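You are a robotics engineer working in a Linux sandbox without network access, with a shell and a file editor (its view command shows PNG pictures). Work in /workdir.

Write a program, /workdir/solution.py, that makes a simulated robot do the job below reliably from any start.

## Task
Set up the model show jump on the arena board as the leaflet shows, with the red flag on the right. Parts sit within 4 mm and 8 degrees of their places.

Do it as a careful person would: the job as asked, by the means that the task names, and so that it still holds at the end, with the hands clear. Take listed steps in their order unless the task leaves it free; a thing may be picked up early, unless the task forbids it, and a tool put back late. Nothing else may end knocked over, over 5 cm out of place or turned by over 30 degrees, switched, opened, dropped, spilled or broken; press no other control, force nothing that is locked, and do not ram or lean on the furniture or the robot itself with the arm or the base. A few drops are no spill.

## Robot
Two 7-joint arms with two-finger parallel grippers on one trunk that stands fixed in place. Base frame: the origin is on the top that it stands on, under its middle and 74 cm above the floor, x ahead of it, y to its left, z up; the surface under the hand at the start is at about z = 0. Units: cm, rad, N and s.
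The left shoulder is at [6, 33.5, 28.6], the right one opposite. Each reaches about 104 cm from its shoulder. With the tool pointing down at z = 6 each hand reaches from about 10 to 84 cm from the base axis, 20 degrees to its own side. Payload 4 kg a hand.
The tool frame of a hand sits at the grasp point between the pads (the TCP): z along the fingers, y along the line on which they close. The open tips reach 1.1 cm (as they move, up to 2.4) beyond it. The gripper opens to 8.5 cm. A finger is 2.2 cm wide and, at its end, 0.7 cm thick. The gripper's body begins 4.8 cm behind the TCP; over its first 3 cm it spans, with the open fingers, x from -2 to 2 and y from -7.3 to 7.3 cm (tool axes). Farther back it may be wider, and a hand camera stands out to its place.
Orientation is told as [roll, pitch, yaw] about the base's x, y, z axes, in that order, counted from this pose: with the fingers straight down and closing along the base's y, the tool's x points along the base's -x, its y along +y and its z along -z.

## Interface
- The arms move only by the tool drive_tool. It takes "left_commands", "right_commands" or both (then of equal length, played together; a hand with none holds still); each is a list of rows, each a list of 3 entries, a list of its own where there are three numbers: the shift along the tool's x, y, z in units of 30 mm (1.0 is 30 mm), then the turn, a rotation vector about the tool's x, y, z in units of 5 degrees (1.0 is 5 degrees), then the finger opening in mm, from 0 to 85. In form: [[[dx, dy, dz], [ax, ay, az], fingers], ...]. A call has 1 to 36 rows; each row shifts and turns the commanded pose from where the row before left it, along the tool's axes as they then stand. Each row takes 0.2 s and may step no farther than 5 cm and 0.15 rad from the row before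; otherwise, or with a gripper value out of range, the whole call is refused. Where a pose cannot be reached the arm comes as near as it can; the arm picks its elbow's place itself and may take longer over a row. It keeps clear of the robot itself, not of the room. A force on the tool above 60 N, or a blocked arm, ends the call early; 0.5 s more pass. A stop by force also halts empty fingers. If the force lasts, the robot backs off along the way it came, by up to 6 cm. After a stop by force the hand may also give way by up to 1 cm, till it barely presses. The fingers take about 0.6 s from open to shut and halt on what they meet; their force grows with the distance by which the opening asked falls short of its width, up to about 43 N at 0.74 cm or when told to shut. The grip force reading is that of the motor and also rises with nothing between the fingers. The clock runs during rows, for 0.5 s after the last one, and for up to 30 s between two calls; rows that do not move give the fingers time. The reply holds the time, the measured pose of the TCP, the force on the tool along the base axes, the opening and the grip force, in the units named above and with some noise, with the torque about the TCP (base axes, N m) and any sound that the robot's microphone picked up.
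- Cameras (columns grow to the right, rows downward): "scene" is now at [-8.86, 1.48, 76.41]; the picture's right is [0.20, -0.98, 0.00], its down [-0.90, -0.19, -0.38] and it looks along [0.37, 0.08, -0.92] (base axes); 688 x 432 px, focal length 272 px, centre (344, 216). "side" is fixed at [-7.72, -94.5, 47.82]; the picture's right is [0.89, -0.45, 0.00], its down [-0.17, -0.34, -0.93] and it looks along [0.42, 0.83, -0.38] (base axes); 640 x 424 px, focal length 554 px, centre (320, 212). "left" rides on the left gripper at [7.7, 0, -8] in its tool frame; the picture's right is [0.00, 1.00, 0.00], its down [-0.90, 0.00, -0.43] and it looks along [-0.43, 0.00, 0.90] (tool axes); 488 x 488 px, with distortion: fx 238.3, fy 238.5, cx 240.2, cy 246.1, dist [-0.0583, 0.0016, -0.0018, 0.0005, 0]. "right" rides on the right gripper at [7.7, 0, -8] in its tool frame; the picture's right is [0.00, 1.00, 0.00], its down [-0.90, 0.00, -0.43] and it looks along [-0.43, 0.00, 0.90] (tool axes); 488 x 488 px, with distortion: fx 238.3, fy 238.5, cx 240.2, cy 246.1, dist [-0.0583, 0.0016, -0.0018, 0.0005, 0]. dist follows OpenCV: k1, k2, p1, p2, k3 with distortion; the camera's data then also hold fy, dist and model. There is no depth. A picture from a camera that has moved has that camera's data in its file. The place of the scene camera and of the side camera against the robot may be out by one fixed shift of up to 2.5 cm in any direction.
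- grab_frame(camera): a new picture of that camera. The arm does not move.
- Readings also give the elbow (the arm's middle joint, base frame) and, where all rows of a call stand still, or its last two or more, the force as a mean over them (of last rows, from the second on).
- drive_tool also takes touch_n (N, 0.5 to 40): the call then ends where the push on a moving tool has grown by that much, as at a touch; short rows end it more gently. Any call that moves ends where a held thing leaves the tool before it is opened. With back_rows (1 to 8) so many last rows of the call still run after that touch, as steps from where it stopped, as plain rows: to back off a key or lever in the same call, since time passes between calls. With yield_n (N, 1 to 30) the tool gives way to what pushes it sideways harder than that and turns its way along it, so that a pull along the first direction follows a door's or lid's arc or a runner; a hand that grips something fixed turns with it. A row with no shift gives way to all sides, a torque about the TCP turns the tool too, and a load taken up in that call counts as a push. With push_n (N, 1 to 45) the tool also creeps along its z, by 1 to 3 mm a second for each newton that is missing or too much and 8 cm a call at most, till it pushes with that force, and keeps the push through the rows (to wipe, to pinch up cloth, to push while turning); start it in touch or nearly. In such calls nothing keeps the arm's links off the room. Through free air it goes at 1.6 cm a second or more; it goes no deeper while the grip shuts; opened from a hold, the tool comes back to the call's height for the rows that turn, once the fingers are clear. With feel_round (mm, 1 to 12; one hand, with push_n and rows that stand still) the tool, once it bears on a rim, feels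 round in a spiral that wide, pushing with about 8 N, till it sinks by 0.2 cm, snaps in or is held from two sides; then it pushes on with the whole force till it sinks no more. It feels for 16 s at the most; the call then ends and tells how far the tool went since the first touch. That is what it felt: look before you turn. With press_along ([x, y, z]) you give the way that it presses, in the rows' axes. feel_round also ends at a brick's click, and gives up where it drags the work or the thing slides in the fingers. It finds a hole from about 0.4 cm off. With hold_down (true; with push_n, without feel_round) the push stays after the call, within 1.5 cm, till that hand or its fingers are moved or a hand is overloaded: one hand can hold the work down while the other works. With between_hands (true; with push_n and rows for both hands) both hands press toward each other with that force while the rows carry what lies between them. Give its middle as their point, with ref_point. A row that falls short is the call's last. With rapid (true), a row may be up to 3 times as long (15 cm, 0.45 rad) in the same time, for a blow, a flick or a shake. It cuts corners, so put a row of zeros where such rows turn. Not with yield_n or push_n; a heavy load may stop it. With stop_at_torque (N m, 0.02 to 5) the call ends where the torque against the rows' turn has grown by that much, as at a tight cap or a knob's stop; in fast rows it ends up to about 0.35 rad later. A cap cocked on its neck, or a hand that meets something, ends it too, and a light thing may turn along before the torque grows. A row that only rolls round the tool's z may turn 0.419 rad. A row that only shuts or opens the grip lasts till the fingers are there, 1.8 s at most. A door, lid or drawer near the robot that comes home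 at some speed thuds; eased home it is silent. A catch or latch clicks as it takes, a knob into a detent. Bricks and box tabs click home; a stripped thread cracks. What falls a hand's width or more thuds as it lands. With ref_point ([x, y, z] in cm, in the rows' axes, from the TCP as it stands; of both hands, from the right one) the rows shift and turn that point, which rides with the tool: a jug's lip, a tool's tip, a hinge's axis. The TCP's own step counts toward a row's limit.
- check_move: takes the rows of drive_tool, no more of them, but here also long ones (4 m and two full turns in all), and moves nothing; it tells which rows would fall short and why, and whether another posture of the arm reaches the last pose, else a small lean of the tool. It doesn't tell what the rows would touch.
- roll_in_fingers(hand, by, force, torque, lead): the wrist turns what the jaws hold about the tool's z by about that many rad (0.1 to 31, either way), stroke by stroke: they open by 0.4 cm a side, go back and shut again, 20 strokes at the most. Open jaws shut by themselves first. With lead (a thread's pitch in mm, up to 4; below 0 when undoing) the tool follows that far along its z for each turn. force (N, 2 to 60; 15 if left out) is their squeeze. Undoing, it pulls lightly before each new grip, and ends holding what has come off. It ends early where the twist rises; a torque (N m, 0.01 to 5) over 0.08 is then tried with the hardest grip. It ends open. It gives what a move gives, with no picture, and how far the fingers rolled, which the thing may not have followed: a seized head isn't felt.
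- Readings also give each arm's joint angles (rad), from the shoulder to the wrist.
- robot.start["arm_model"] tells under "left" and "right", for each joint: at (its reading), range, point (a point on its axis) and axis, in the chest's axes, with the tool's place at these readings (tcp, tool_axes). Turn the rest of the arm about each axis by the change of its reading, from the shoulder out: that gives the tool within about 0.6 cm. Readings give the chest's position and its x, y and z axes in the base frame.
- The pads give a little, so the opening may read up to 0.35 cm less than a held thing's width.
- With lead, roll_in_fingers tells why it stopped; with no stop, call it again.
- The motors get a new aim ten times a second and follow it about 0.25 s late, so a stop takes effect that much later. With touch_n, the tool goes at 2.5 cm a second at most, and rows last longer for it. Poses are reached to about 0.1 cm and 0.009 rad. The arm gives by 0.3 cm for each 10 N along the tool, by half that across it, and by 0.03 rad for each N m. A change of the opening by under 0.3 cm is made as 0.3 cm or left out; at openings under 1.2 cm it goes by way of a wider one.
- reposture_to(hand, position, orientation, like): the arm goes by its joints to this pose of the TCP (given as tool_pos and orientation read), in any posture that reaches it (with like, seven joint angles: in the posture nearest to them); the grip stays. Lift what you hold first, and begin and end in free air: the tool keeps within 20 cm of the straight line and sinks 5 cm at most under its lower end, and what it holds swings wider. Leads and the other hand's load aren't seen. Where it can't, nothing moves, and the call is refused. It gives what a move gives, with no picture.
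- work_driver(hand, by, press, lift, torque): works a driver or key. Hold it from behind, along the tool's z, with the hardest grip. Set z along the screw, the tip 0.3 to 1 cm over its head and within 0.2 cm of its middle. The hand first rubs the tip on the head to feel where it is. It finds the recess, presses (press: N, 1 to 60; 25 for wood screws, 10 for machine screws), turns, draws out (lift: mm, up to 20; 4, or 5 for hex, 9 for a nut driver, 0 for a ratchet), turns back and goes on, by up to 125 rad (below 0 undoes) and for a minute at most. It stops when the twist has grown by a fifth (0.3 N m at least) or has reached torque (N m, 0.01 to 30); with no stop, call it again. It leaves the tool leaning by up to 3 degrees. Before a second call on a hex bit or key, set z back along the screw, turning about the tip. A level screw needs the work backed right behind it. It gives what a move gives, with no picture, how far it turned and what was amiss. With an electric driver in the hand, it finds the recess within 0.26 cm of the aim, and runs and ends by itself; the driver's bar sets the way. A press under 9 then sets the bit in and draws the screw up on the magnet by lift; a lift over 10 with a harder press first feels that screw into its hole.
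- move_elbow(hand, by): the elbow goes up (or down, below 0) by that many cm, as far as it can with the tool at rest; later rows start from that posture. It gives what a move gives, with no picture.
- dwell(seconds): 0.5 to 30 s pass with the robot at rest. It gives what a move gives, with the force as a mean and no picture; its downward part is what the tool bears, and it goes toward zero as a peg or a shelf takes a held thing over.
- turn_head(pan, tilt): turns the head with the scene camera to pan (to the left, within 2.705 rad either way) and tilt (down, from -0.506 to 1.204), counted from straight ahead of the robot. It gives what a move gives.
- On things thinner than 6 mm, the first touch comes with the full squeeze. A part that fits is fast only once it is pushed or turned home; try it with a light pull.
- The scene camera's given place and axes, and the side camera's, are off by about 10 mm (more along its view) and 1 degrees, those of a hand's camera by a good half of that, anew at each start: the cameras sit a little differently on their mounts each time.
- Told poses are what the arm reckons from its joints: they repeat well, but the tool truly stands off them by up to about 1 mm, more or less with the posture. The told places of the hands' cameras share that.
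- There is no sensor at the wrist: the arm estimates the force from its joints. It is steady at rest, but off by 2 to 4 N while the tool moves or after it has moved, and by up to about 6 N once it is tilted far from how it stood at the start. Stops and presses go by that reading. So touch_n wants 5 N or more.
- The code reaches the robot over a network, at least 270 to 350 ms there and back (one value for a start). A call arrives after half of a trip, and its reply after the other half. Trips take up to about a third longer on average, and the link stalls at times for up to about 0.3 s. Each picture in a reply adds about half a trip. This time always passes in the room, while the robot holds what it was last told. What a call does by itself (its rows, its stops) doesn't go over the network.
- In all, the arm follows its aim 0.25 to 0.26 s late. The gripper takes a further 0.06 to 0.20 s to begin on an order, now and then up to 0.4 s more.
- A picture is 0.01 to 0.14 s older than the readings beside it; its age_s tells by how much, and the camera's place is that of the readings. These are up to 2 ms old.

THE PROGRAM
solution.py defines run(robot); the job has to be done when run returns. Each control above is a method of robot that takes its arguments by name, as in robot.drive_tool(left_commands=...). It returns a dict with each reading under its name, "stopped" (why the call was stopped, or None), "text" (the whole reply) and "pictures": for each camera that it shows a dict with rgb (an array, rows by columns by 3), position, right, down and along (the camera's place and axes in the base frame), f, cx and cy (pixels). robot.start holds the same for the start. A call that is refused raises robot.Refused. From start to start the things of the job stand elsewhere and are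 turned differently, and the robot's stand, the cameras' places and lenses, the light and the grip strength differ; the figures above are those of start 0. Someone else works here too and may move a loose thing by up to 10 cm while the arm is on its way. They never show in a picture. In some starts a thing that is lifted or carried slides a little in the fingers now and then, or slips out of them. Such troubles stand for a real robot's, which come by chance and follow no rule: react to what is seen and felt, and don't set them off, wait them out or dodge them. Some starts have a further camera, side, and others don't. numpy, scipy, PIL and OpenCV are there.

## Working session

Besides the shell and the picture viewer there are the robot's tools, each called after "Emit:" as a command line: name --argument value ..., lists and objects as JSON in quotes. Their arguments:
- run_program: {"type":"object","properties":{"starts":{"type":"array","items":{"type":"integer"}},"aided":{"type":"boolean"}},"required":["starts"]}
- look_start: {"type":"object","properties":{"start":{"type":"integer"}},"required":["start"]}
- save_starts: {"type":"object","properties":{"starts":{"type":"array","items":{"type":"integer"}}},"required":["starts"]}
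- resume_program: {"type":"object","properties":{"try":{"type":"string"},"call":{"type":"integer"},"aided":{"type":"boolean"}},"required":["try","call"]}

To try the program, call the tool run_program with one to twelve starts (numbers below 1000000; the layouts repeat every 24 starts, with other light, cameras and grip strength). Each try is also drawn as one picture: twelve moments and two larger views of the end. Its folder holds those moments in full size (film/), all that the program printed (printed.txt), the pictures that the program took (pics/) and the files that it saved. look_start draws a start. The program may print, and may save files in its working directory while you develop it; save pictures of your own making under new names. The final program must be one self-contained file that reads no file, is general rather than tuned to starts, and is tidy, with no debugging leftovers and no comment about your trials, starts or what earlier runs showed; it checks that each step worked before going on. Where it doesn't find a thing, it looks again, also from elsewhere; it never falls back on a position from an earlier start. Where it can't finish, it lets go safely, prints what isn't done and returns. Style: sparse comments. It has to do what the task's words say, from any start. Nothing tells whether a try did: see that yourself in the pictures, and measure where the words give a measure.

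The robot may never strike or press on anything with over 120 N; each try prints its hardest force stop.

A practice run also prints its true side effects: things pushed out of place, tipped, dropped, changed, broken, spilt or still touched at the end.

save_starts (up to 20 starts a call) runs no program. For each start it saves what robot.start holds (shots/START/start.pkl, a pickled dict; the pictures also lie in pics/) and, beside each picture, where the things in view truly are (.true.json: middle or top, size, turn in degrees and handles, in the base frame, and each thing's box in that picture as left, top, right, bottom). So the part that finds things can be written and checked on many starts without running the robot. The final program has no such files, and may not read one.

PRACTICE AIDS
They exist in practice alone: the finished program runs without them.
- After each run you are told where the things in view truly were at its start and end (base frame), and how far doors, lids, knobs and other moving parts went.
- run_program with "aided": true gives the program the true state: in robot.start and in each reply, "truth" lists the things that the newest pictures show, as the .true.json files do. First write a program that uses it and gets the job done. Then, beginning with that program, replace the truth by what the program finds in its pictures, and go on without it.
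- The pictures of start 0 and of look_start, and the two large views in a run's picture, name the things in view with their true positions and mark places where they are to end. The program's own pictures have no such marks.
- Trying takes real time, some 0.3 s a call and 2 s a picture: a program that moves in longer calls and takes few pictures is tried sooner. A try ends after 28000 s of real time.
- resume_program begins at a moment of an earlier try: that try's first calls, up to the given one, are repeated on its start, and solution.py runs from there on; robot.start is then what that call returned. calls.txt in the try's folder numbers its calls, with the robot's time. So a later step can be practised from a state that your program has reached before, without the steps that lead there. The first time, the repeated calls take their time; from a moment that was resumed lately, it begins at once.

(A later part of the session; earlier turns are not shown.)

```bash
cd /workdir && cat src/90_job.py
```

```text
# ---------------------------------------------------------------- the job

WIDE_MARGIN, MARGIN, TIGHT_MARGIN = 5.0, 1.2, 0.4  # kept from the leaflet and the house wall


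def vantage(target, azimuth, lean, height):
    """The tool pose whose camera looks at a point from a height."""
    R = spin(Z * azimuth) @ spin(-Y * lean) @ DOWN
    along = R @ CAMERA_ALONG
    return pose(target + along * (height - target[2]) / along[2] - R @ CAMERA_AT, R)


def spot(T, cost=0.0, onward=None):
    """A place on the bare bench, as a goal; onward() tells the cost of going on from there."""
    return SimpleNamespace(kind=None, T=T, hover=4.0, cost=cost, onward=onward)


def persist(step, *arguments):
    for _ in range(2):
        try:
            return step(*arguments)
        except Trouble as trouble:
            print(f'Trying again: {trouble}.')
    return step(*arguments)


class Job:
    def __init__(self, robot):
        self.robot, self.world = robot, World()
        self.arms = [Arm(robot, name) for name in HANDS]
        self.scene_mount, self.margin = np.eye(4), WIDE_MARGIN
        self.busy, self.view, self.overview = None, None, None
        self.failed, self.unsure, self.visited = [], [], []

    # ---- getting about and looking

    def other(self, arm):
        return self.arms[arm is self.arms[0]]

    def space(self, arm, but=(), high=False, parked=False):
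        world, other = self.world, self.other(arm)
        body = other.rest.body if parked else other.body()
        unknown = [k for k in STANDARD.values() if k in world.lacking() and not (arm.load and arm.load.kind is k)]
        floor = OVER_ALL_PARTS if high or unknown else OVER_LOW_PARTS
        return Space(arm.kin, world.things(but), world.fixtures(self.margin) + body.grown(1.2), floor)

    def choose_rest(self, arm):
        """A high, folded pose, as far round to the arm's own side as the house wall allows."""
        for azimuth in np.sign(arm.kin.shoulder[1]) * rad(np.arange(-40, 101, 10)):
            T = flat(*arm.kin.shoulder[:2], 50, azimuth) @ pose(26 * X, spin(Z * np.pi) @ DOWN)
            hand = hand_solid(8.5).at(T)
            if hand.gap(self.world.fixtures(self.margin), 2) >= 2 or not arm.rest:
                body = join([arm.kin.base, arm.kin.links(arm.kin.solve(T, 0)[0][0]), hand])
                arm.rest = SimpleNamespace(T=T, body=body)
            else:
                break

    def park(self, arm):
        if apart(arm.tool, arm.rest.T) > 2:
            arm.travel(arm.rest.T, self.space(arm, high=True))

    def use(self, arm):
        self.park(self.other(arm))
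        self.busy = arm

    def look(self, arm=None):
        camera = arm.name if arm else 'scene'
        view = View(self.robot.grab_frame(camera=camera)['pictures'][camera], arm.mount if arm else self.scene_mount)
        view.slop, view.tool = (0.0, arm.tool) if arm else (0.8, None)
        parts = [TRUNK] + [a.body() for a in self.arms if a is not arm]
        parts = [join(parts).grown(0.8)]
        if arm:
            parts += [(arm.kin.base + arm.kin.links(arm.q)).grown(0.5), (finger_solid(arm.width).grown(0.2) + PALM).at(arm.tool)]
            parts += [arm.load.kind.solid.at(arm.tool @ arm.hold).grown(0.25)] if arm.load else []
        view.robot = join(parts)
        self.view = view
        return view

    def vantages(self, arm, target, points):
        """Tool poses to look at a target from, each with its lean and the points that it would show."""
        fixed = join([TRUNK, self.other(arm).rest.body, arm.kin.base] + [s.grown(-0.1) for s in self.world.placed()])
        start = CHANCE.uniform(0, 0.5)
        for azimuth, lean, height in itertools.product(start + rad(np.arange(0, 360, 30)), rad([0, 20, -20, 35]), (32, 38)):
            T = vantage(target, azimuth, lean, height)
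            if stretch(arm.kin, T) < 1:
                eye = place(T, CAMERA_AT)
                shows = unit(points - eye) @ T[:3, :3] @ CAMERA_ALONG > np.cos(rad(40))
                shows[shows] = ~(fixed + (finger_solid(8.5) + PALM).at(T)).hides(eye, points[shows] + unit(eye - points[shows]))
                cost = abs(lean) + 0.03 * (height - 32) + reaching_back(arm.kin, T)
                yield SimpleNamespace(arm=arm, T=T, target=target, shows=shows, cost=cost)

    def look_from(self, options):
        """Goes to the first of the vantages that can be reached and takes a picture."""
        spaces = {arm: self.space(arm, high=True, parked=True) for arm in self.arms}
        for option in options:
            arm, space = option.arm, spaces[option.arm]
            hand = hand_solid(8.5).at(option.T)
            if lowest(hand) < OVER_ALL_PARTS + 1 or hand.gap(space.things, 3) < 3 or hand.gap(space.column, 1) < 1:
                continue
            if any(cost < 0.8 for _, cost in space.postures(option.T[None])):
                self.use(arm)
                arm.opening = 8.5
                try:
                    arm.travel(option.T, self.space(arm, high=True))
                except Trouble:
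                    continue
                return self.look(arm)

    def look_at(self, target, points):
        """A picture of the first point with as many of the others as may be, by choice from a new side."""
        options = [v for arm in self.arms for v in self.vantages(arm, target, points) if v.shows[0]]
        most = max([v.shows.sum() for v in options], default=1)

        def cost(v):
            stale = sum(apart(v.T, T) < 12 and angle(v.T, T) < 0.6 for T in self.visited)
            return v.cost + 0.3 * (v.arm is not self.busy) - 2 * v.shows.sum() / most + 0.3 * stale + CHANCE.uniform(0, 0.2)

        view = self.look_from(sorted(options, key=cost))
        self.visited += [view.tool] if view else []
        return view

    # ---- finding things

    def survey(self):
        world = self.world
        pan, tilt = self.robot.start['head pan, tilt']
        for by in (0, 0.5, -0.5, 0):
            if by or self.view:
                self.robot.turn_head(pan=pan + by, tilt=tilt)
            if world.leaflet is None or world.board is None:
                world.see_room(self.look())
                world.board = find_board(self.view, self.view.robot, 1.5) if world.board is None else world.board
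            if not by and world.leaflet is not None and world.board is not None:
                break
        if world.board is None:
            raise Trouble("the board wasn't found")
        for arm in self.arms:
            self.choose_rest(arm)
        views = [view for arm in self.arms for view in persist(self.calibrate, arm)]
        persist(self.park, self.busy)
        self.calibrate_scene(self.look())
        self.margin = MARGIN
        for arm in self.arms:
            self.choose_rest(arm)
        for view in views + [self.overview]:
            world.observe(view)
        persist(self.search, lambda: not world.lacking(), world.board[:3, 3])

    def calibrate(self, arm):
        """Finds how the hand's camera truly sits, from pictures of the board from several sides."""
        world = self.world
        points = place(world.board, BOARD.shape.points[::8])
        options = [v for x in (-7, 7) for v in self.vantages(arm, place(world.board, (x, 0, BOARD_TOP)), points)]
        views, boards = [], []
        for _ in range(8):
            def cost(v):
                turns_from = [angle(v.T, view.tool) for view in views]
                if not views:
                    return 2 * v.cost - 3 * v.shows.mean() + 0.1 * angle(v.T, arm.tool)
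                same_end = np.linalg.norm(v.target - views[-1].on_level(views[-1].centre, BOARD_TOP)) < 7
                return 2 * v.cost - 3 * v.shows.mean() + 2 * max(1.1 - min(turns_from), 0) + 0.1 * turns_from[-1] + same_end
            options.sort(key=cost)
            view = self.look_from(options)
            if view is None:
                break
            options = [v for v in options if angle(v.T, view.tool) > 0.1]
            world.prepare(view)
            T = find_board(view, view.robot, 0.7, world.board)
            if T is not None:
                views.append(view)
                boards.append(T)
            if len(views) == 4:
                break
        if len(views) < 3:
            raise Trouble(f"the {arm.name} camera didn't see the board")
        arm.mount, world.board = fit_mount(views, boards)
        return views

    def calibrate_scene(self, view):
        world = self.world
        world.prepare(view)
        T = find_board(view, view.robot, 1.5, world.board)
        if T is not None:
            self.scene_mount = fit_mount([view], [T], world.board)[0]
        world.see_room(view)
        self.overview = view

    def search(self, found, near, radius=np.inf):
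        """Looks over the bench, outward from a point, till found() or till all of it has been seen."""
        world = self.world
        while not found():
            points = world.unseen[world.on_bench(world.unseen) & (np.linalg.norm(world.unseen - near, axis=1) < radius)]
            if not len(points):
                return False
            bare = colour_at(self.overview, points[:, None] + bench_grid(1, 3.6), 'wood').mean(1) > 0.97
            points = points[np.argsort(np.linalg.norm(points - near, axis=1) + 50 * bare * (radius == np.inf))]
            close = points[np.linalg.norm(points - points[0], axis=1) < 32]
            view = self.look_at((points[0] + close.mean(0)) / 2, close + 2 * Z)
            if view:
                world.observe(view)
            world.unseen = world.unseen[np.linalg.norm(world.unseen - points[0], axis=1) > (1 if view else 8)]
        return True

    def look_over_all(self):
        self.park(self.busy)
        self.overview = self.look()
        self.world.observe(self.overview)

    def examine(self, thing):
        """Pins down a part that may lie anyhow, from several sides; forgets it if the pictures don't bear it out."""
        world, kind, middle = self.world, thing.kind, thing.middle
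        known = world.placed() + [t.solid for t in world.loose if t is not thing and not (t.doubt or t.rough)]
        blocks = join(known + [BOARD.solid.at(world.board)])
        points = np.vstack([place(thing.T, kind.corners), middle + (0.3 * kind.radius + 1) * Z])
        options = [v for arm in self.arms for v in self.vantages(arm, middle, points) if v.shows.mean() > 0.4]
        views, found = [], None

        def cost(v):
            sight = unit(place(v.T, CAMERA_AT) - middle)
            alike = max((sight @ unit(view.eye - middle) for view in views), default=0)
            return (0.5 * v.cost + 0.5 * (v.arm is not self.busy) + 0.1 * angle(v.T, v.arm.tool)
                    - 2 * v.shows.mean() + 8 * max(alike - 0.8, 0))

        while len(views) < 5 and not (found and found.lead > 0.4):
            view = self.look_from(sorted(options, key=cost))
            if view is None:
                break
            world.prepare(view, known)
            views.append(view)
            if len(views) > 2:
                T, edges, lead = triangulate(views, kind, thing.T, (thing.view or view).eye, blocks)
                if sum(e > 0.5 and looks_right(v, kind, T, 0.25, e) for v, e in zip(views, edges)) > 1:
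                    found = Thing(kind, T, 0.2, views[edges.argmax()], lead)
        world.remove(thing)
        if found:
            world.loose.append(found)
        else:
            world.lose(kind, middle)

    def find(self, kind):
        """All the loose parts of a kind: a missing one is looked for where it was lost, then everywhere."""
        world = self.world

        def found():
            return kind not in world.lacking()

        near = world.lost.get(kind, world.board[:3, 3])
        for again in range(6):
            if again in (3, 5):
                self.look_over_all()
            self.search(found, near, 18 if again < 3 else np.inf)
            for thing in sorted(world.loose, key=lambda t: t.doubt):
                if thing.kind is kind and (thing.rough or thing.doubt and kind in world.fallen):
                    self.examine(thing)
            if found():
                return [t for t in world.loose if t.kind is kind and not t.doubt]
            world.fallen.add(kind)
            world.lose(kind, near, 16 if again < 2 else np.inf)
        raise Unfound(f"a {kind.name} wasn't found")

    # ---- bringing a part to its place

    def reluctance(self, arm, tool, thing=None):
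        failures = sum(a is arm and apart(T, tool) < 1.5 and angle(T, tool) < 0.3 for a, T in self.failed)
        cost = 2.5 * failures if failures < 3 else np.inf
        if thing is None:
            return cost
        there = apart(backed_off(tool), arm.tool) < 2 and angle(tool, arm.tool) < 0.15
        leaning = 0.3 < thing.T[2, 2] < 0.9
        return cost + 0.4 * (arm is not self.busy) + 0.1 * angle(tool, arm.tool) - 0.7 * there - 3 * leaning

    def plan(self, things, goals, limit=np.inf, gone=()):
        spaces = {(arm, thing): self.space(arm, [thing, *gone], parked=True) for arm in self.arms for thing in things}
        return best_plan(self.arms, things, goals, lambda *key: spaces[key], self.reluctance, limit)

    def free_spots(self, kind, R):
        """Poses on bare bench for a part turned by R, well within reach."""
        world, spots = self.world, []
        around = world.things() + world.fixtures(self.margin + 3)
        grid = bench_grid(4, 62)
        reach = np.array([np.linalg.norm(grid[:, :2] - arm.kin.shoulder[:2], axis=1) for arm in self.arms])
        for p in grid[np.argsort(np.maximum(np.abs(reach - 46).max(0), 8) + 0.1 * np.abs(reach - 46).min(0))]:
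            if any(np.linalg.norm(p[:2] - T[:2, 3]) < 7 for T in spots):
                continue
            for yaw in rad(np.arange(0, 360, 45)):
                T = flat(*p, yaw) @ kind.resting(R, 0.0)
                solid = kind.solid.at(T)
                ground = solid.grown(2).corners().reshape(-1, 3) * [1, 1, 0]
                if solid.gap(around, 5) >= 4.5 and colour_at(self.overview, ground, 'wood').mean() > 0.8:
                    spots.append(T)
            if len(spots) >= 20:
                break
        return spots

    def hemmed_in(self, kind, T):
        """Whether a part lies on the board, or so near that the jump, built as far as its turn, would keep both hands from it."""
        world = self.world
        turn = max(i for i, s in enumerate(world.slots) if s.kind is kind)
        before = [s for i, s in enumerate(world.slots) if i < turn or s.filled]
        jump = join([BOARD.solid] + [s.kind.solid.at(s.at).grown(0.5) for s in before]).at(world.board)
        spaces = [Space(arm.kin, jump, self.space(arm, parked=True).fixtures, 0) for arm in self.arms]
        on_board = BOARD_TOP in world.levels(place(T, kind.middle))
        return on_board or jump.gap(kind.solid.at(T), 15) < 15 and not any(open_grasps(spaces, kind, T))

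    def moving_aside(self, thing):
        spots = self.free_spots(thing.kind, thing.kind.nearest_rest(thing.T))
< truncated lines 309-372 >
..., thing.view = True, None
            if not arm.move(start, 0.45, touch_n=7):
                arm.move(end, 0.3, touch_n=7)
                thing.T = shifted(thing.T, (arm.tool - start)[:3, 3] * [1, 1, 0])
            arm.move(backed_off(shifted(arm.aim, -0.2 * unit(shift))), 1.0)
            return True
        return False

    def approach(self, slots):
        """Brings a hand over a part and looks, till the plan rests on a close, fresh picture."""
        world, kind = self.world, slots[0].kind
        for _ in range(10):
            things = self.find(kind)
            plan = self.choose(things, slots)
            if plan is None and any(map(self.push_clear, things)):
                continue
            if plan is None:
                self.margin = TIGHT_MARGIN
                for thing in things:
                    world.mistrust(thing)
                    thing.rough = kind in world.fallen
                raise Trouble(f'no way to take the {kind.name}')
            arm, thing, tool = plan.arm, plan.thing, plan.grasp.tool
            if thing.rough:
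                self.examine(thing)
                continue
            if (thing.view is self.view and self.view.tool is arm.tool and apart(arm.tool, backed_off(tool)) < 2.5
                    and angle(arm.tool, tool) < 0.2):
                if thing.lead > 0.2:
                    return plan
                world.observe(self.look_at(thing.middle, thing.middle[None]) or self.look(arm))
                continue
            self.use(arm)
            arm.opening = max(plan.opening, 5.0)
            try:
                arm.travel(backed_off(tool), self.space(arm), [tool] + lift_poses(tool))
            except Trouble:
                self.failed.append((arm, tool))
                continue
            if thing.slot:
                board = world.see_board(self.look(arm), thing.slot.at[:3, 3])
                plan.grasp.tool = tool if board is None else board @ thing.slot.at @ inv(plan.grasp.hold)
                return plan
            thing.error = max(thing.error, 0.3)
            world.observe(self.look(arm))
            if thing.view is not self.view and thing in world.loose:
                self.failed.append((arm, tool))
                world.mistrust(thing)
                self.find(thing.kind)
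        raise Trouble(f"the {kind.name} wasn't seen well enough to take")

    def study(self, arm, thing, hold):
        """How a gripped part sits in the fingers, or None if it isn't there."""
        view, others = self.look(arm), self.world.things([thing])
        thing.likeness = thing.kind.shape
        return hold if hidden(thing.kind, arm.tool, hold, others) > 0.45 else learn_hold(view, arm, thing, hold, others, 0.35)

    def take(self, plan):
        arm, thing, grasp = plan.arm, plan.thing, plan.grasp
        arm.opening, hold = plan.opening, None
        arm.drive(line(arm.aim, backed_off(grasp.tool), 1) + [backed_off(grasp.tool)] * 2)
        if not arm.move(grasp.tool, 0.45, touch_n=9):
            arm.set_fingers(grasp.width - 0.8)
            off = inv(arm.tool) @ grasp.tool
            if abs(arm.width - grasp.width) < 0.25:
                hold = pose(off[:3, 3] * [1, 0, 1], spin(rotvec(off[:3, :3]) * Y)) @ grasp.hold
                hold = hold if thing.slot else self.study(arm, thing, hold)
        if hold is None:
            arm.set_fingers(plan.opening)
            arm.move(backed_off(grasp.tool))
            self.failed.append((arm, grasp.tool))
            thing.view, thing.error = None, 1.0
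            raise Trouble(f'the fingers missed the {thing.kind.name}')
        self.world.remove(thing)
        arm.load, arm.hold = thing, hold
        if thing.slot:
            self.unsure = [s for s in self.world.slots if s.filled]
            arm.move(shifted(arm.aim, thing.slot.hover * Z), 0.3)
            self.study(arm, thing, hold)
        else:
            up, back = (T @ inv(grasp.tool) @ arm.aim for T in lift_poses(grasp.tool))
            arm.drive(line(arm.aim, up, 0.5) + [up] + line(up, back, 1.5))

    def let_go(self, arm):
        arm.move(shifted(arm.aim, 0.05 * Z))
        arm.load = None
        arm.set_fingers(arm.width + 0.8)
        clear = backed_off(arm.aim, 2)
        arm.drive(line(arm.aim, clear, 0.7) + line(clear, backed_off(arm.aim), 1.7))

    def lower(self, arm, tool, entry):
        """Lowers the load toward a tool pose till it touches, slowly where it enters and lands."""
        foot = place(arm.hold, arm.load.kind.foot)
        if angle(arm.tool, tool) < min(rad(0.8), 0.04 / np.linalg.norm(foot - foot.mean(0), axis=1).max()):
            tool = shifted(arm.tool, place(tool, foot.mean(0)) - place(arm.tool, foot.mean(0)))
        aim = tool @ inv(arm.tool) @ arm.aim
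        heights = [(arm.aim - aim)[2, 3]]
        while heights[-1] > -1.0:
            heights.append(heights[-1] - (0.12 if heights[-1] < 0.5 or abs(heights[-1] - entry) < 0.6 else 0.35))
        poses = [shifted(aim, height * Z) for height in heights]
        arm.drive(line(arm.aim, poses[0], 0.5) + poses, touch_n=6)

    def bring(self, arm, tool, hover):
        arm.travel(shifted(tool, hover * Z), self.space(arm), [tool])

    def put_down(self, arm, T):
        for _ in range(2):
            tool = T @ inv(arm.hold)
            self.bring(arm, tool, 4.0)
            with suppress(Trouble):
                self.check_hold(arm, self.look(arm))
            if angle(tool, T @ inv(arm.hold)) < rad(3):
                break
        self.lower(arm, T @ inv(arm.hold), 0.0)
        kind = arm.load.kind
        self.world.loose.append(Thing(kind, shifted(T, -lowest(kind.solid.at(T)) * Z), 0.5, rough=T[2, 2] < 0.9))
        self.let_go(arm)
        self.world.observe(self.look(arm))

    def check_hold(self, arm, view):
        things = self.world.things()
        hold, fit = see_load(view, arm, things)
        covered = hidden(arm.load.kind, arm.tool, arm.hold, things)
        if fit < 0.42:
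            hold = learn_hold(view, arm, arm.load, arm.hold, things, 0.7) if covered < 0.25 else None
        if hold is not None and covered < 0.7:
            arm.hold = hold
        elif fit < 0.38 and covered < 0.25:
            raise Trouble(f"the {arm.load.kind.name} wasn't made out in the fingers")

    def sight_slot(self, plan, landed=False):
        """The tool pose that would seat the load, from one picture of both it and the board.

        Close over a post the camera may see none of the board; then the last sighting on the way down holds.
        """
        arm, goal, view = plan.arm, plan.goal, self.look(plan.arm)
        with suppress(Trouble if landed else ()):
            self.check_hold(arm, view)
        view.robot += goal.kind.solid.at(arm.tool @ arm.hold).grown(0.15)
        board = self.world.see_board(view, goal.at[:3, 3] + goal.entry * Z)
        plan.board = plan.board if board is None else board
        if plan.board is None:
            raise Trouble("the board wasn't where it had been")
        return plan.board @ goal.at @ plan.turn @ inv(arm.hold)

    def poise(self, plan, tool):
        """Brings the load just over its slot, looking till it stands right; gives the tool pose that would seat it."""
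        arm, goal, kind = plan.arm, plan.goal, plan.goal.kind
        for _ in range(4):
            over = shifted(tool, (goal.entry + 0.9) * Z)
            rise = lowest(kind.solid.at(over @ arm.hold)) - lowest(kind.solid.at(arm.tool @ arm.hold))
            up, across = shifted(arm.aim, max(rise, 0) * Z), shifted(over, max(-rise, 0) * Z)
            slid = unlike(kind, arm.hold, plan.grasp.hold, 0.3)
            if slid and setting(self.space(arm), kind, arm, tool @ arm.hold, goal.entry) == np.inf:
                arm.move(up, 0.5)
                raise Trouble(f'the {kind.name} has slid too far in the fingers')
            met = arm.drive(line(arm.aim, up, 0.5) + line(up, across, 1.0) + line(across, over, 0.7), touch_n=9)
            before, tool = tool, self.sight_slot(plan)
            if not met and not unlike(kind, before @ arm.hold, tool @ arm.hold, 0.4):
                return tool
        raise Trouble(f"the {kind.name} didn't come to rest over its place")

    def standing_off(self, arm, tool):
        """How far the load's foot is above the seat that a tool pose gives it, and how far beside it."""
        foot = place(arm.hold, arm.load.kind.foot)
        off = place(arm.tool, foot) - place(tool, foot)
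        return min(off[:, 2].max(), off[:, 2].mean() + 0.15), np.linalg.norm(off[:, :2].mean(0))

    def seat(self, plan, tool, attempt):
        """Lowers the poised load, pressing or feeling it in where it sticks; tells whether it is home, and the new aim."""
        arm, goal = plan.arm, plan.goal
        home = min(0.45, 0.55 * goal.entry)
        aside = spin(2.4 * attempt * Z) @ X * 0.04 * np.sqrt(max(attempt - 1, 0))
        self.lower(arm, shifted(tool, aside), goal.entry)
        tool = self.sight_slot(plan, landed=True)
        above, beside = self.standing_off(arm, tool)
        entered = above < goal.entry - 0.45
        if above > home and goal.kind not in POLE.values() and (entered or attempt and goal.kind not in STANDARD.values()):
            feel = {} if entered else {'feel_round': 2}
            arm.drive([arm.aim] * 4, push_n=9, press_along=(-arm.aim[2, :3]).tolist(), **feel)
            tool = self.sight_slot(plan, landed=True)
            above, beside = self.standing_off(arm, tool)
        threaded = above < goal.entry - 3 and beside < 1
        return threaded or above < home and beside < 0.35, tool

    def fit_in(self, plan):
        """Puts the load in its slot. One that lands on the rim is lifted and aimed anew."""
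        arm, goal, world = plan.arm, plan.goal, self.world
        tool = world.board @ goal.at @ plan.turn @ inv(arm.hold)
        for _ in range(3):
            self.bring(arm, tool, goal.hover)
            self.unsure = [goal] + [s for s in world.slots if s.filled]
            before, tool = tool, self.sight_slot(plan)
            if apart(before, tool) < 1.5:
                break
        tool = self.poise(plan, tool)
        for attempt in range(7):
            home, tool = self.seat(plan, tool, attempt)
            if home:
                self.let_go(arm)
                goal.filled, self.unsure = True, []
                self.inspect([goal], self.look(arm))
                return
            tool = self.poise(plan, tool)
        raise Trouble(f"{goal.name} didn't go home")

    def inspect(self, slots, view=None):
        """Checks in pictures whether slots are filled; tells whether all is as believed, and corrects what isn't."""
        world, open_, against = self.world, list(slots), dict.fromkeys(slots, 0)
        for _ in range(3 + len(slots) // 3):
            if not open_:
                break
            points = np.array([place(s.at, s.kind.middle * [1, 1, 2] + 0.7 * Z) for s in open_])
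            focus = (points[0] + points.mean(0)) / 2
            view = view or self.look_at(place(world.board, focus), place(world.board, points))
            if view:
                world.prepare(view)
            board = view and world.see_board(view, focus, anew=True)
            for s in list(open_) if board is not None else []:
                there = world.see_slot(view, board, s)
                against[s] = 0 if there == s.filled else against[s] + (there is not None)
                if there == s.filled or against[s] > 1:
                    open_.remove(s)
            open_, view = open_[1:] + open_[:1], None
        wrong = [s for s in slots if against[s]]
        for s in wrong:
            s.filled = not s.filled
            if not s.filled:
                world.fallen.add(s.kind)
                world.lose(s.kind, place(world.board, s.at[:3, 3]))
        return not wrong

    def set_aside(self, arm):
        """Puts the load on bare bench, with the tips as low as they can go."""
        kind = arm.load.kind
        space, spots = self.space(arm), self.free_spots(kind, kind.nearest_rest(arm.tool @ arm.hold))
        for lift, T in itertools.product((0, 0.4, 1.0), spots):
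            T = shifted(T, lift * Z)
            if not self.reluctance(arm, T @ inv(arm.hold)) and setting(space, kind, arm, T, 4.0) < np.inf:
                return self.put_down(arm, T)
        raise Trouble(f'there is no spot to put the {kind.name} down')

    def recover(self):
        """Empties the hands after a trouble, and checks what may have changed on the board."""
        for arm in self.arms:
            if arm.load and arm.width < arm.opening + 0.25:
                self.world.fallen.add(arm.load.kind)
                self.world.lose(arm.load.kind, arm.tool[:3, 3])
                if np.linalg.norm((arm.tool - self.world.board)[:2, 3]) < 25 + arm.load.kind.radius:
                    self.unsure = self.unsure or [s for s in self.world.slots if s.filled]
                arm.load = None
            elif arm.load:
                self.failed.append((arm, arm.bound_for))
                self.set_aside(arm)
                self.unsure = [s for s in self.unsure if s.filled]
        self.inspect(self.unsure)
        self.unsure = []

    def build(self):
        world, troubles = self.world, 0
        for _ in range(80):
            try:
                self.recover()
                slots = first([s for s in step if not s.filled] for step in world.steps)
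                if slots is None:
                    if self.inspect(world.slots):
                        return
                    continue
                plan = self.approach(slots)
                self.take(plan)
                self.margin = MARGIN
                if plan.goal.kind:
                    self.fit_in(plan)
                    troubles = 0
                else:
                    self.put_down(plan.arm, plan.goal.T @ plan.turn)
            except Unfound:
                if self.inspect(slots):
                    raise
            except Trouble as trouble:
                troubles += 1
                if troubles > 8:
                    raise
                print(f'Trying again: {trouble}.')

    def withdraw(self, arm):
        """Sets down whatever the hand still holds, and clears the bench."""
        try:
            if arm.load:
                arm.move(shifted(arm.aim, -lowest(arm.carried().at(arm.tool)) * Z), 0.3, touch_n=6)
                self.let_go(arm)
            if arm.rest:
                self.park(arm)
        except (Trouble, Halt) as trouble:
            print(f'While withdrawing: {trouble}.')


def run(robot):
    job = Job(robot)
    try:
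        job.survey()
        job.build()
    except (Trouble, Halt) as trouble:
        print(f'Stopping: {trouble}.')
    for arm in job.arms:
        job.withdraw(arm)
    undone = [s.name for s in job.world.slots if not s.filled]
    print('Not done: ' + ', '.join(undone) + '.' if undone else 'The jump is set up.')
```

```bash
cd /workdir && sed -n 305,376p src/90_job.py
```

```text
        return on_board or jump.gap(kind.solid.at(T), 15) < 15 and not any(open_grasps(spaces, kind, T))

    def moving_aside(self, thing):
        spots = self.free_spots(thing.kind, thing.kind.nearest_rest(thing.T))
        return self.plan([thing], [spot(T) for T in spots if not self.hemmed_in(thing.kind, T)], gone=[thing.slot])

    def uncovering(self, thing, kept=()):
        """A plan to lift a part off the jump again, where that is what keeps the hands from a fallen one."""
        def within_reach(gone):
            spaces = [self.space(arm, [thing, thing.slot, *gone], parked=True) for arm in self.arms]
            return any(open_grasps(spaces, thing.kind, thing.T, thing.slot))

        later = self.world.slots[self.world.slots.index(thing.slot) + 1 if thing.slot else 0:]
        gone, needed = [s for s in later if s.filled and s.lifts < 3 and s not in kept], [thing.slot] if thing.slot else []
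        for s in sorted(gone, key=lambda s: s.kind is PLANTER) if within_reach(gone) else []:
            if any(map(s.covers, needed)) or not within_reach([other for other in gone if other is not s]):
                needed.append(s)
            else:
                gone.remove(s)
        top = needed[-1] if needed else thing.slot
        if top is not thing.slot:
            part = Thing(top.kind, self.world.board @ top.at, 0.3, slot=top)
            free = not any(s.filled and s.covers(top) for s in self.world.slots[self.world.slots.index(top) + 1:])
            return free and (self.moving_aside(part) or self.uncovering(part)) or self.uncovering(thing, [*kept, top])

    def by_stages(self, things, slots, gone=()):
        """A plan straight to a slot; else to a spot on the bench on the way there, turning a fallen part up in steps."""
        def onward(T, goals, limit):
            plan = self.plan([Thing(kind, T, 0)], goals, limit, [*things, *gone])
            return max(plan.cost, 0) if plan else np.inf

        kind, goals = things[0].kind, slots
        best = self.plan(things, slots, DIRECT_LIMIT, gone)
        tipped = kind.rests[1:] if any(t.T[2, 2] < 0.9 for t in things) else []
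        for rests, limit in ((UPRIGHT, DIRECT_LIMIT - 1), (tipped, np.inf), (tipped, np.inf)):
            if rests and not best:
                spots = [T for R in rests for T in self.free_spots(kind, R)]
                goals = goals + [spot(T, 1.5, cache(partial(onward, T, goals, limit))) for T in spots]
                best = self.plan(things, goals, np.inf, gone)
        return best

    def choose(self, things, slots):
        """The next move toward filling a slot, or None. Parts that are in the way, or would be out of reach later, go first."""
        def rescuing(thing):
            return (self.by_stages([thing], slots) if thing in things else self.moving_aside(thing)) or self.uncovering(thing)

        for s in slots:
            s.T = self.world.board @ s.at
        targets = join([t.solid for t in things] + [s.kind.solid.at(s.T) for s in slots])
        others = sorted((t for t in self.world.loose if t not in things and not t.doubt), key=lambda t: t.solid.gap(targets, 8))
        near = [t for t in others if t.solid.gap(targets, 8) < 8]
        best = first(rescuing(t) for t in others + things if self.hemmed_in(t.kind, t.T)) or self.by_stages(things, slots)
        if not best and near and self.by_stages(things, slots, near):
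            best = first(map(self.moving_aside, near))
        return best

    def push_clear(self, thing):
        """Pushes a part away from where it can't be gripped; tells whether there was a way to."""
        spaces = [self.space(arm, [thing], parked=True) for arm in self.arms]
        for i, start, end, shift in pushes(spaces, thing.kind, thing.T, self.world.levels):
            arm = self.arms[i]
            if self.reluctance(arm, start):
                continue
            self.failed.append((arm, start))
            self.use(arm)
            arm.opening = 0.0
            arm.travel(backed_off(start), self.space(arm), [start, end])
            thing.rough, thing.view = True, None
            if not arm.move(start, 0.45, touch_n=7):
                arm.move(end, 0.3, touch_n=7)
                thing.T = shifted(thing.T, (arm.tool - start)[:3, 3] * [1, 1, 0])
            arm.move(backed_off(shifted(arm.aim, -0.2 * unit(shift))), 1.0)
```

```bash
cd /workdir && cat src/60_motion.py src/70_plan.py
```

```text
# ---------------------------------------------------------------- moving an arm

SWINGS = np.array([0, 0.4, -0.4, 0.8, -0.8])
FOLDED = np.array([-0.35, 0, 2.1, 0, 1.7])
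OVER_LOW_PARTS, OVER_ALL_PARTS = 8.0, 19.0


def line(A, B, step):
    count = int(max(1, np.ceil(apart(A, B) / step), np.ceil(angle(A, B) / 0.12)))
    return [between(A, B, (i + 1) / count) for i in range(count)]


def swept(solid, poses):
    return join([solid.at(T) for T in poses])


class Space:
    """What an arm keeps clear of: the things on the bench, fixtures with their margins, and on its way a floor."""

    def __init__(self, kin, things, fixtures, floor):
        self.kin, self.things, self.fixtures, self.floor = kin, things, fixtures, floor
        self.column = fixtures + kin.base.grown(0.8)

    def arm_gap(self, q):
        """The least room that the links have at rows of joint angles, beyond what they should."""
        ends, t = self.kin.bones(q), np.linspace(0, 1, 10)[:, None]
        points = ends[:, :-1, None] * (1 - t) + ends[:, 1:, None] * t
        radii = np.broadcast_to(LINK_RADII[:, None], points.shape[:-1]).ravel()
        tools = self.kin.chain(q)[0]
        upper_arm = (points[:, 0] - tools[:, None, :3, 3]) @ tools[:, :3, :3]
        points = points.reshape(-1, 3)
        return min((self.fixtures.distance(points) - radii).min(), (self.things.distance(points) - radii).min() - 2,
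                   (points[:, 2] - radii).min() - 3, HAND_BODY.distance(upper_arm.reshape(-1, 3)).min() - LINK_RADII[0] - 1)

    def arm_fits(self, q, room, slack=0.0):
        return self.kin.room(q).min() >= room and self.arm_gap(q) >= slack

    def postures(self, poses):
        """Joint angles that reach all the poses, for each swing of the elbow that does; the best first."""
        q, room = self.kin.solve(np.tile(poses, (len(SWINGS), 1, 1)), np.repeat(SWINGS, len(poses)))
        q, room = q.reshape(len(SWINGS), -1, 7), room.reshape(len(SWINGS), -1).min(1)
        costs = 0.5 * np.abs(SWINGS) + 4 * np.maximum(0.4 - room, 0) + 5 * np.maximum(np.abs(q[:, 0, 0]) - 2.1, 0)
        for i in np.argsort(costs):
            if room[i] > 0.12 and np.ptp(q[i], axis=0).max() < 1.6 and self.arm_fits(q[i], 0.12):
                yield q[i], costs[i]

    def joint_line(self, a, b, step):
        tools = self.kin.chain(np.linspace(a, b, 9))[0]
        count = max(max(apart(A, B) / step, angle(A, B) / 0.125) for A, B in zip(tools, tools[1:]))
        return np.linspace(a, b, 2 + int(max(8 * count, np.abs(b - a).max() / 0.14)))[1:]

    def detour(self, ups, downs, clear, trail):
        """Grows ways from both ends, through random and earlier postures, till two meet; gives their ends and the stops."""
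        along, fold, spread = CHANCE.uniform([0, -0.5, 0.05], [1, 2, 0.6], (900, 3)).T[..., None]
        stops = ups[0].q + along * (downs[0].q - ups[0].q)
        stops[:, 1:6] += np.clip(fold, 0, 1) * (FOLDED - stops[:, 1:6])
        stops += CHANCE.normal(0, spread * [1, 0.7, 1, 0.7, 1, 0.7, 2])
        trees = [[(end, [end.q]) for end in ends] for ends in (ups, downs)]
        for stop in filter(lambda stop: clear(stop, stop), [*stops[:60], *trail[::-1], *stops[60:]]):
            tries = [sorted(tree, key=lambda way: np.linalg.norm(way[1][-1] - stop))[:2] + tree[-1:] for tree in trees]
            ways = [first(way for way in some if clear(way[1][-1], stop)) for some in tries]
            if all(ways):
                return ways[0][0], ways[1][0], ways[0][1] + [stop] + ways[1][1][::-1]
            for tree, way in zip(trees, ways):
                tree += [(way[0], way[1] + [stop])] if way else []

    def route(self, q, start, q_goal, goal, solid, step, trail):
        """A way in three parts: poses up, legs of joint angles across, and poses down.

        An arm that is too stretched to rise above the floor climbs on its way.
        """
        slack = min(0, solid.at(start).gap(self.column, 0), self.arm_gap(q[None])) - 0.1
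        steepest = max(-0.7, start[2, 2], goal[2, 2]) + 0.1

        def rise(q, T, height, beside, above=2):
            lift = height - lowest(solid.at(T))
            poses = line(T, shifted(T, lift * Z), step) if lift > 0.3 else []
            if poses:
                rows, hands = self.kin.follow(q, poses), swept(solid, poses)
                if hands.gap(self.column, 0) < slack or hands.gap(self.things, 1) < beside or not self.arm_fits(rows, 0.03, slack):
                    return None
                q, T = rows[-1], poses[-1]
            return SimpleNamespace(poses=poses, q=q, T=T) if solid.at(T).gap(self.things, 2) >= above else None

        def clear(a, b):
            rows = self.joint_line(a, b, step)
            tools = self.kin.chain(rows)[0]
            if tools[:, 2, 2].max() > steepest or not self.arm_fits(rows, 0.03, slack):
                return False
            hands = swept(solid, tools)
            lows = hands.corners()[..., 2].reshape(len(tools), -1).min(1)
            slope = lowest(solid.at(ups[0].T)) + 0.3 * np.linalg.norm((tools - ups[0].T)[:, :3, 3], axis=1)
            return (lows > np.minimum(self.floor, slope)).all() and hands.gap(self.things, 2) >= 2 and hands.gap(self.column, 0) >= slack

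        levels = [(rise(q, start, h, -np.inf), rise(q_goal, goal, h, 0.5)) for h in np.arange(self.floor + 1, 36, 3)]
        ups, downs = ([end for end in ends if end] for ends in zip(*levels))
        ups = ups or [first(rise(q, start, h, -np.inf, -np.inf) for h in np.arange(35, -9, -1.5))]
        way = first((up, down, [up.q, down.q]) for up, down in levels if up and down and clear(up.q, down.q))
        way = way or downs and self.detour(ups, downs, clear, trail)
        if way:
            up, down, stops = way
            return up.poses, [self.joint_line(a, b, step) for a, b in zip(stops, stops[1:])], down.poses[::-1] + [goal]


class Arm:
    """One arm: what it was last told, what it reads and what it holds."""

    def __init__(self, robot, name):
        start = robot.start
        self.robot, self.name = robot, name
        self.kin = Kinematics(start['arm_model'][name], pose(start['chest position'], np.array(start['chest axes']).T))
        self.read(start)
        self.aim, self.opening, self.mount = self.tool, min(self.width, 8.5), np.eye(4)
        self.load = self.hold = self.rest = self.bound_for = None
        self.bumps, self.trail = 0, []

    def read(self, reply):
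        R = Rotation.from_euler('xyz', reply[self.name + '_orientation']).as_matrix() @ DOWN
        self.tool = pose(reply[self.name + '_tool_pos'], R)
        self.q = np.array(reply[self.name + '_joint angles'])
        self.width = reply[self.name + '_grip_width']
        self.force = np.array(reply[self.name + '_contact_force'])

    def body(self):
        return join([self.kin.base, self.kin.links(self.q), hand_solid(self.width).at(self.tool)])

    def carried(self):
        hand = hand_solid(self.width)
        return hand + self.load.kind.solid.at(self.hold) if self.load else hand

    def call(self, control, may_stop=False, **arguments):
        try:
            reply = getattr(self.robot, control)(**arguments)
        except self.robot.Refused as refusal:
            raise Trouble(f'{control} was refused: {refusal}')
        self.read(reply)
        if reply['stopped']:
            self.aim = pose(self.tool[:3, 3], self.aim[:3, :3])
        astray = apart(self.aim, self.tool) > 0.25 or angle(self.aim, self.tool) > rad(0.8)
        self.aim = between(self.aim, self.tool, 1.0 if astray else 0.3)
        if self.load and self.width < self.opening + 0.25:
            raise Trouble(f'the {self.load.kind.name} slipped out of the fingers')
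        if reply['stopped'] and not may_stop:
            self.bumps += 1
            raise (Trouble if self.bumps < 3 else Halt)(f"the {self.name} arm {reply['stopped']}")
        return bool(reply['stopped'])

    def drive(self, poses, **options):
        """Runs rows through the poses; tells whether a touch ended them."""
        for i in range(0, len(poses), 36):
            batch = poses[i:i + 36]
            steps = [inv(A) @ B for A, B in zip([self.aim] + batch, batch)]
            rows = [[(S[:3, 3] / 3).tolist(), (rotvec(S[:3, :3]) / rad(5)).tolist(), float(10 * self.opening)] for S in steps]
            self.aim = batch[-1]
            if self.call('drive_tool', bool(options), **{self.name + '_commands': rows}, **options):
                return True
            if not options and (apart(self.tool, batch[-1]) > 1 or angle(self.tool, batch[-1]) > rad(4)):
                raise Trouble(f'the {self.name} arm fell short')
        return False

    def move(self, T, step=3.0, **options):
        return self.drive(line(self.aim, T, step), **options)

    def set_fingers(self, opening):
        self.opening = float(np.clip(opening, 0, 8.5))
        self.drive([self.aim] * 3)

    def reposture(self, like):
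        self.aim = T = self.kin.chain(like[None])[0][0]
        turn = Rotation.from_matrix(T[:3, :3] @ DOWN).as_euler('xyz')
        self.call('reposture_to', hand=self.name, position=T[:3, 3].tolist(), orientation=turn.tolist(), like=like.tolist())

    def travel(self, goal, space, onward=()):
        """Goes to a pose by a clear way, arriving in a posture that can go on to the onward poses."""
        solid, step = self.carried(), 3.2 if self.load else 4.5
        self.bound_for = onward[0] if onward else goal
        for q, _ in itertools.islice(space.postures(np.array([goal, *onward])), 2):
            way = space.route(self.q, self.aim, q[0], goal, solid, step, self.trail)
            if way:
                break
        else:
            raise Trouble(f'no clear way for the {self.name} arm')
        up, legs, down = way
        stops = [q for leg in legs for q in leg[::-6][::-1]]
        self.trail = self.trail[-60:] + [legs[0][0], *stops]
        poses = up + up[-1:] + list(self.kin.chain(np.vstack(legs))[0]) + down
        ahead = [T for A, B in zip([goal, *onward], onward) for T in line(A, B, 3)]
        tracked = self.kin.follow(self.q, poses + ahead)
        slack = min(0, space.arm_gap(self.q[None])) - 0.1
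        room = min(0.1, self.kin.room(self.q[None])[0] - 0.03)
        if abs(tracked[-1, 2]) < 1.1 and space.arm_fits(tracked, room, slack):
            self.drive(poses)
            return
        self.drive(up)
        for q in stops:
            self.reposture(q)
        self.drive(down)


# ---------------------------------------------------------------- choosing a grasp

TILTS = rad([0, 12, -12, 24, -24, 37, -37, 45, -45, 53, -53])
BACK_OFF, TIP_CLEARANCE, DIRECT_LIMIT = 8.5, 0.25, 5.0


def backed_off(T, by=BACK_OFF):
    return T @ pose(-by * Z)


def grasps(kind, T):
    """Ways to take a thing that lies at T."""
    for g in kind.grips:
        across = T[:3, :3] @ g.across
        if abs(across[2]) > 0.4:
            continue
        for flip, tilt, back in itertools.product((1, -1), TILTS, (0, 0.35, 0.7)):
            y = flip * across
            z = spin(y * tilt) @ unit(y * y[2] - Z)
            tip = place(T, g.at) + (g.depth - back) * z
            tip[2] = max(tip[2], TIP_CLEARANCE + 1.1 * abs(np.sin(tilt)) + (g.width / 2 + 1.4) * abs(y[2]))
            if (tip - place(T, g.at)) @ z > -0.15:
                tool = pose(tip - tip_reach(g.width) * z, np.column_stack([np.cross(y, z), y, z]))
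                yield SimpleNamespace(tool=tool, hold=inv(tool) @ T, width=g.width,
                                      cost=g.cost + 3 * abs(tilt) + 2 * back)


def stretch(kin, T):
    """The cost of reaching far; infinite where the wrist would be too near or too far."""
    wrist = np.linalg.norm(T[:3, 3] - kin.lengths[2] * T[:3, 2] - kin.shoulder)
    return 0.06 * max(wrist - 55, 0) if 24.6 < wrist < 71 else np.inf


def reaching_back(kin, T):
    """The cost of reaching round behind the shoulder, which begins sooner on the trunk's side."""
    x, y, _ = T[:3, 3] - kin.lengths[2] * T[:3, 2] - kin.shoulder
    return 1.5 * max(abs(np.arctan2(y, x) - 0.3 * np.sign(kin.shoulder[1])) - 1.6, 0)


def hand_gap(space, poses, opening, width):
    """The room that the hand has along these poses, open, and at the first of them also shut."""
    fingers = swept(finger_solid(opening), poses) + finger_solid(width).at(poses[0])
    body = swept(HAND_BODY, poses)
    if lowest(fingers) < TIP_CLEARANCE - 0.05 or lowest(body) < 1 or (fingers + body).gap(space.column, 0) < 0:
        return -1.0
    return min(fingers.gap(space.things, 1), body.gap(space.things, 1.5) - 0.5)


def lift_poses(tool):
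    """A thing leaves its seat straight up, then goes back the way the hand came."""
    return [shifted(tool, 2 * Z), shifted(backed_off(tool, 4), 2 * Z)]


def clears_own(kind, grasp, opening):
    """Whether the open hand slides on and off the thing without touching it."""
    hand = swept(hand_solid(opening), [pose(-by * Z) for by in (0, 1, 2, 3.5, 5)]) + finger_solid(grasp.width + 0.3)
    return hand.gap(kind.solid.at(grasp.hold), 0.1) >= 0.1


def taking(space, kind, grasp, slot=None):
    """The cost of taking a thing by a grasp and how wide to open for it, or None. Out of a slot it goes straight up."""
    poses = [backed_off(grasp.tool, by) for by in (0, 1.5, 3.5, 6, BACK_OFF)]
    way_up = line(grasp.tool, shifted(grasp.tool, slot.hover * Z), 1.5) if slot else []
    if swept(kind.solid.at(grasp.hold), lift_poses(grasp.tool)).gap(space.column, 0) < -0.6:
        return None
    for spare, extra in ((1.5, 0), (0.8, 1)):
        opening = grasp.width + spare
        gap = hand_gap(space, poses + way_up, opening, grasp.width) if clears_own(kind, grasp, opening) else -1.0
        if gap > 0.15 and hand_solid(opening).at(poses[-1]).gap(space.things, 1) >= 1:
            for _, cost in space.postures(np.array([poses[-1], poses[0], *lift_poses(grasp.tool), shifted(poses[-1], 8 * Z)])):
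                return cost + extra + 2 * max(0.6 - gap, 0), opening
            return None


def open_grasps(spaces, kind, T, slot=None):
    return (g for g in grasps(kind, T) for space in spaces if stretch(space.kin, g.tool) < np.inf and taking(space, kind, g, slot))


def pushing(spaces, kind, T, shift):
    """Ways to shift a thing with the shut tips, low behind its body: the space's number and the first and last poses."""
    solid, ahead = kind.solid.at(T), unit(shift)
    centre = np.average(solid.c, axis=0, weights=solid.h.prod(1))
    low = centre + (lowest(solid.first()) + TIP_CLEARANCE + 0.1 - centre[2]) * Z
    for lean, yaw in itertools.product(rad([0, 25, -25, 45, -45]), rad([90, -90, 0, 180, 45, -45, 135, -135])):
        R = spin(Z * (np.arctan2(ahead[1], ahead[0]) + yaw)) @ spin(Y * lean) @ DOWN
        tool = pose(low + 1.1 * abs(np.sin(lean)) * Z - tip_reach(0) * R[:, 2], R)
        hand = swept(hand_solid(0), [backed_off(tool, by) for by in (0, 2, 4, 6, BACK_OFF)])
        back = first(by for by in np.arange(1, kind.radius + 3, 0.25) if hand.at(pose(-by * ahead)).gap(solid, 0.4) >= 0.4)
        if back and finger_solid(0).first().at(shifted(tool, -back * ahead)).gap(solid.first(), 2) < 1.4:
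            start, end = shifted(tool, -back * ahead), shifted(tool, shift - (back - 0.5) * ahead)
            path = line(start, end, 1.5) + [backed_off(at, by) for at in (start, end) for by in (0, 3, 6, BACK_OFF)]
            for i, space in enumerate(spaces):
                if stretch(space.kin, start) < np.inf and hand_gap(space, path, 0, 0) > 0.2 and any(space.postures(np.array(path))):
                    yield i, start, end


def pushes(spaces, kind, T, levels):
    """Ways to push a thing to where it can be gripped, each with its shift; those that open the most grasps first."""
    around, lifted, ways = spaces[0].things + spaces[0].fixtures, shifted(T, 0.4 * Z), []
    body, least = kind.solid.at(T).c[0], min(kind.solid.at(lifted).gap(around, 0.3), 0.3) - 0.15
    for length, yaw in itertools.product((3, 6, 10), rad(np.arange(0, 360, 22.5))):
        shift = length * spin(Z * yaw) @ X
        free = swept(kind.solid, line(lifted, shifted(lifted, shift), 1)).gap(around, 1) >= least
        way = free and set(levels(body + shift)) <= set(levels(body)) and first(pushing(spaces, kind, T, shift))
        if way:
            ways.append((len(list(itertools.islice(open_grasps(spaces, kind, shifted(T, shift + 0.1 * Z)), 60))), *way, shift))
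    return [way for count, *way in sorted(ways, key=lambda way: -way[0]) if count]


def hidden(kind, tool, hold, things):
    """The share of a held thing that others hide from the hand's camera."""
    return things.hides(place(tool, CAMERA_AT), place(tool @ hold, kind.shape.points[::3])).mean()


def setting(space, kind, grasp, goal, hover):
    """The cost of setting a thing down at a goal; the grasp tells its hold and the fingers' width."""
    tool = goal @ inv(grasp.hold)
    down = [shifted(tool, by * Z) for by in (0, 1.2, 2.5, 4.5, 7, hover + 2)]
    away = [backed_off(tool, by) for by in (1.5, 3.5, 6, BACK_OFF)]
    gap = hand_gap(space, down + away, grasp.width + 0.8, grasp.width)
    if gap > 0.12 and swept(kind.solid.at(grasp.hold), down).gap(space.column, 0) > -0.6:
        for _, cost in space.postures(np.array([down[-1], tool, away[-1], shifted(tool, 15 * Z), shifted(away[-1], 7 * Z)])):
            return cost + 2 * max(0.25 - gap, 0) + 2 * max(hidden(kind, shifted(tool, 0.5 * Z), grasp.hold, space.things) - 0.3, 0)
    return np.inf


def best_plan(arms, things, goals, space_for, reluctance, limit=np.inf):
    """The cheapest way to bring one of the things to one of the goals with one arm."""
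    options = []
    for thing, arm in itertools.product(things, arms):
        for grasp in grasps(thing.kind, thing.T):
            taken_at = grasp.cost + stretch(arm.kin, grasp.tool) + reluctance(arm, grasp.tool, thing)
            for goal, S in itertools.product(goals if taken_at < limit else [], thing.kind.alike):
                tool = goal.T @ S @ inv(grasp.hold)
                cost = taken_at + goal.cost + stretch(arm.kin, tool) + 0.01 * apart(tool, grasp.tool)
                if tool[2, 2] < -0.55 and cost < limit:
                    options.append((cost + reluctance(arm, tool), arm, thing, grasp, goal, S))
    best, taken = None, {}
    for cost, arm, thing, grasp, goal, S in sorted(options, key=lambda option: option[0]):
        if cost >= limit:
            break
        space = space_for(arm, thing)
        if id(grasp) not in taken:
            taken[id(grasp)] = taking(space, thing.kind, grasp, thing.slot)
        if not taken[id(grasp)]:
            continue
        cost += taken[id(grasp)][0]
        cost += setting(space, thing.kind, grasp, goal.T @ S, goal.hover) if cost < limit else 0
        cost += goal.onward() if cost < limit and goal.onward else 0
        if cost < limit:
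            limit = cost
            best = SimpleNamespace(arm=arm, thing=thing, grasp=grasp, opening=taken[id(grasp)][1],
                                   goal=goal, turn=S, cost=cost, board=None)
    return best
```

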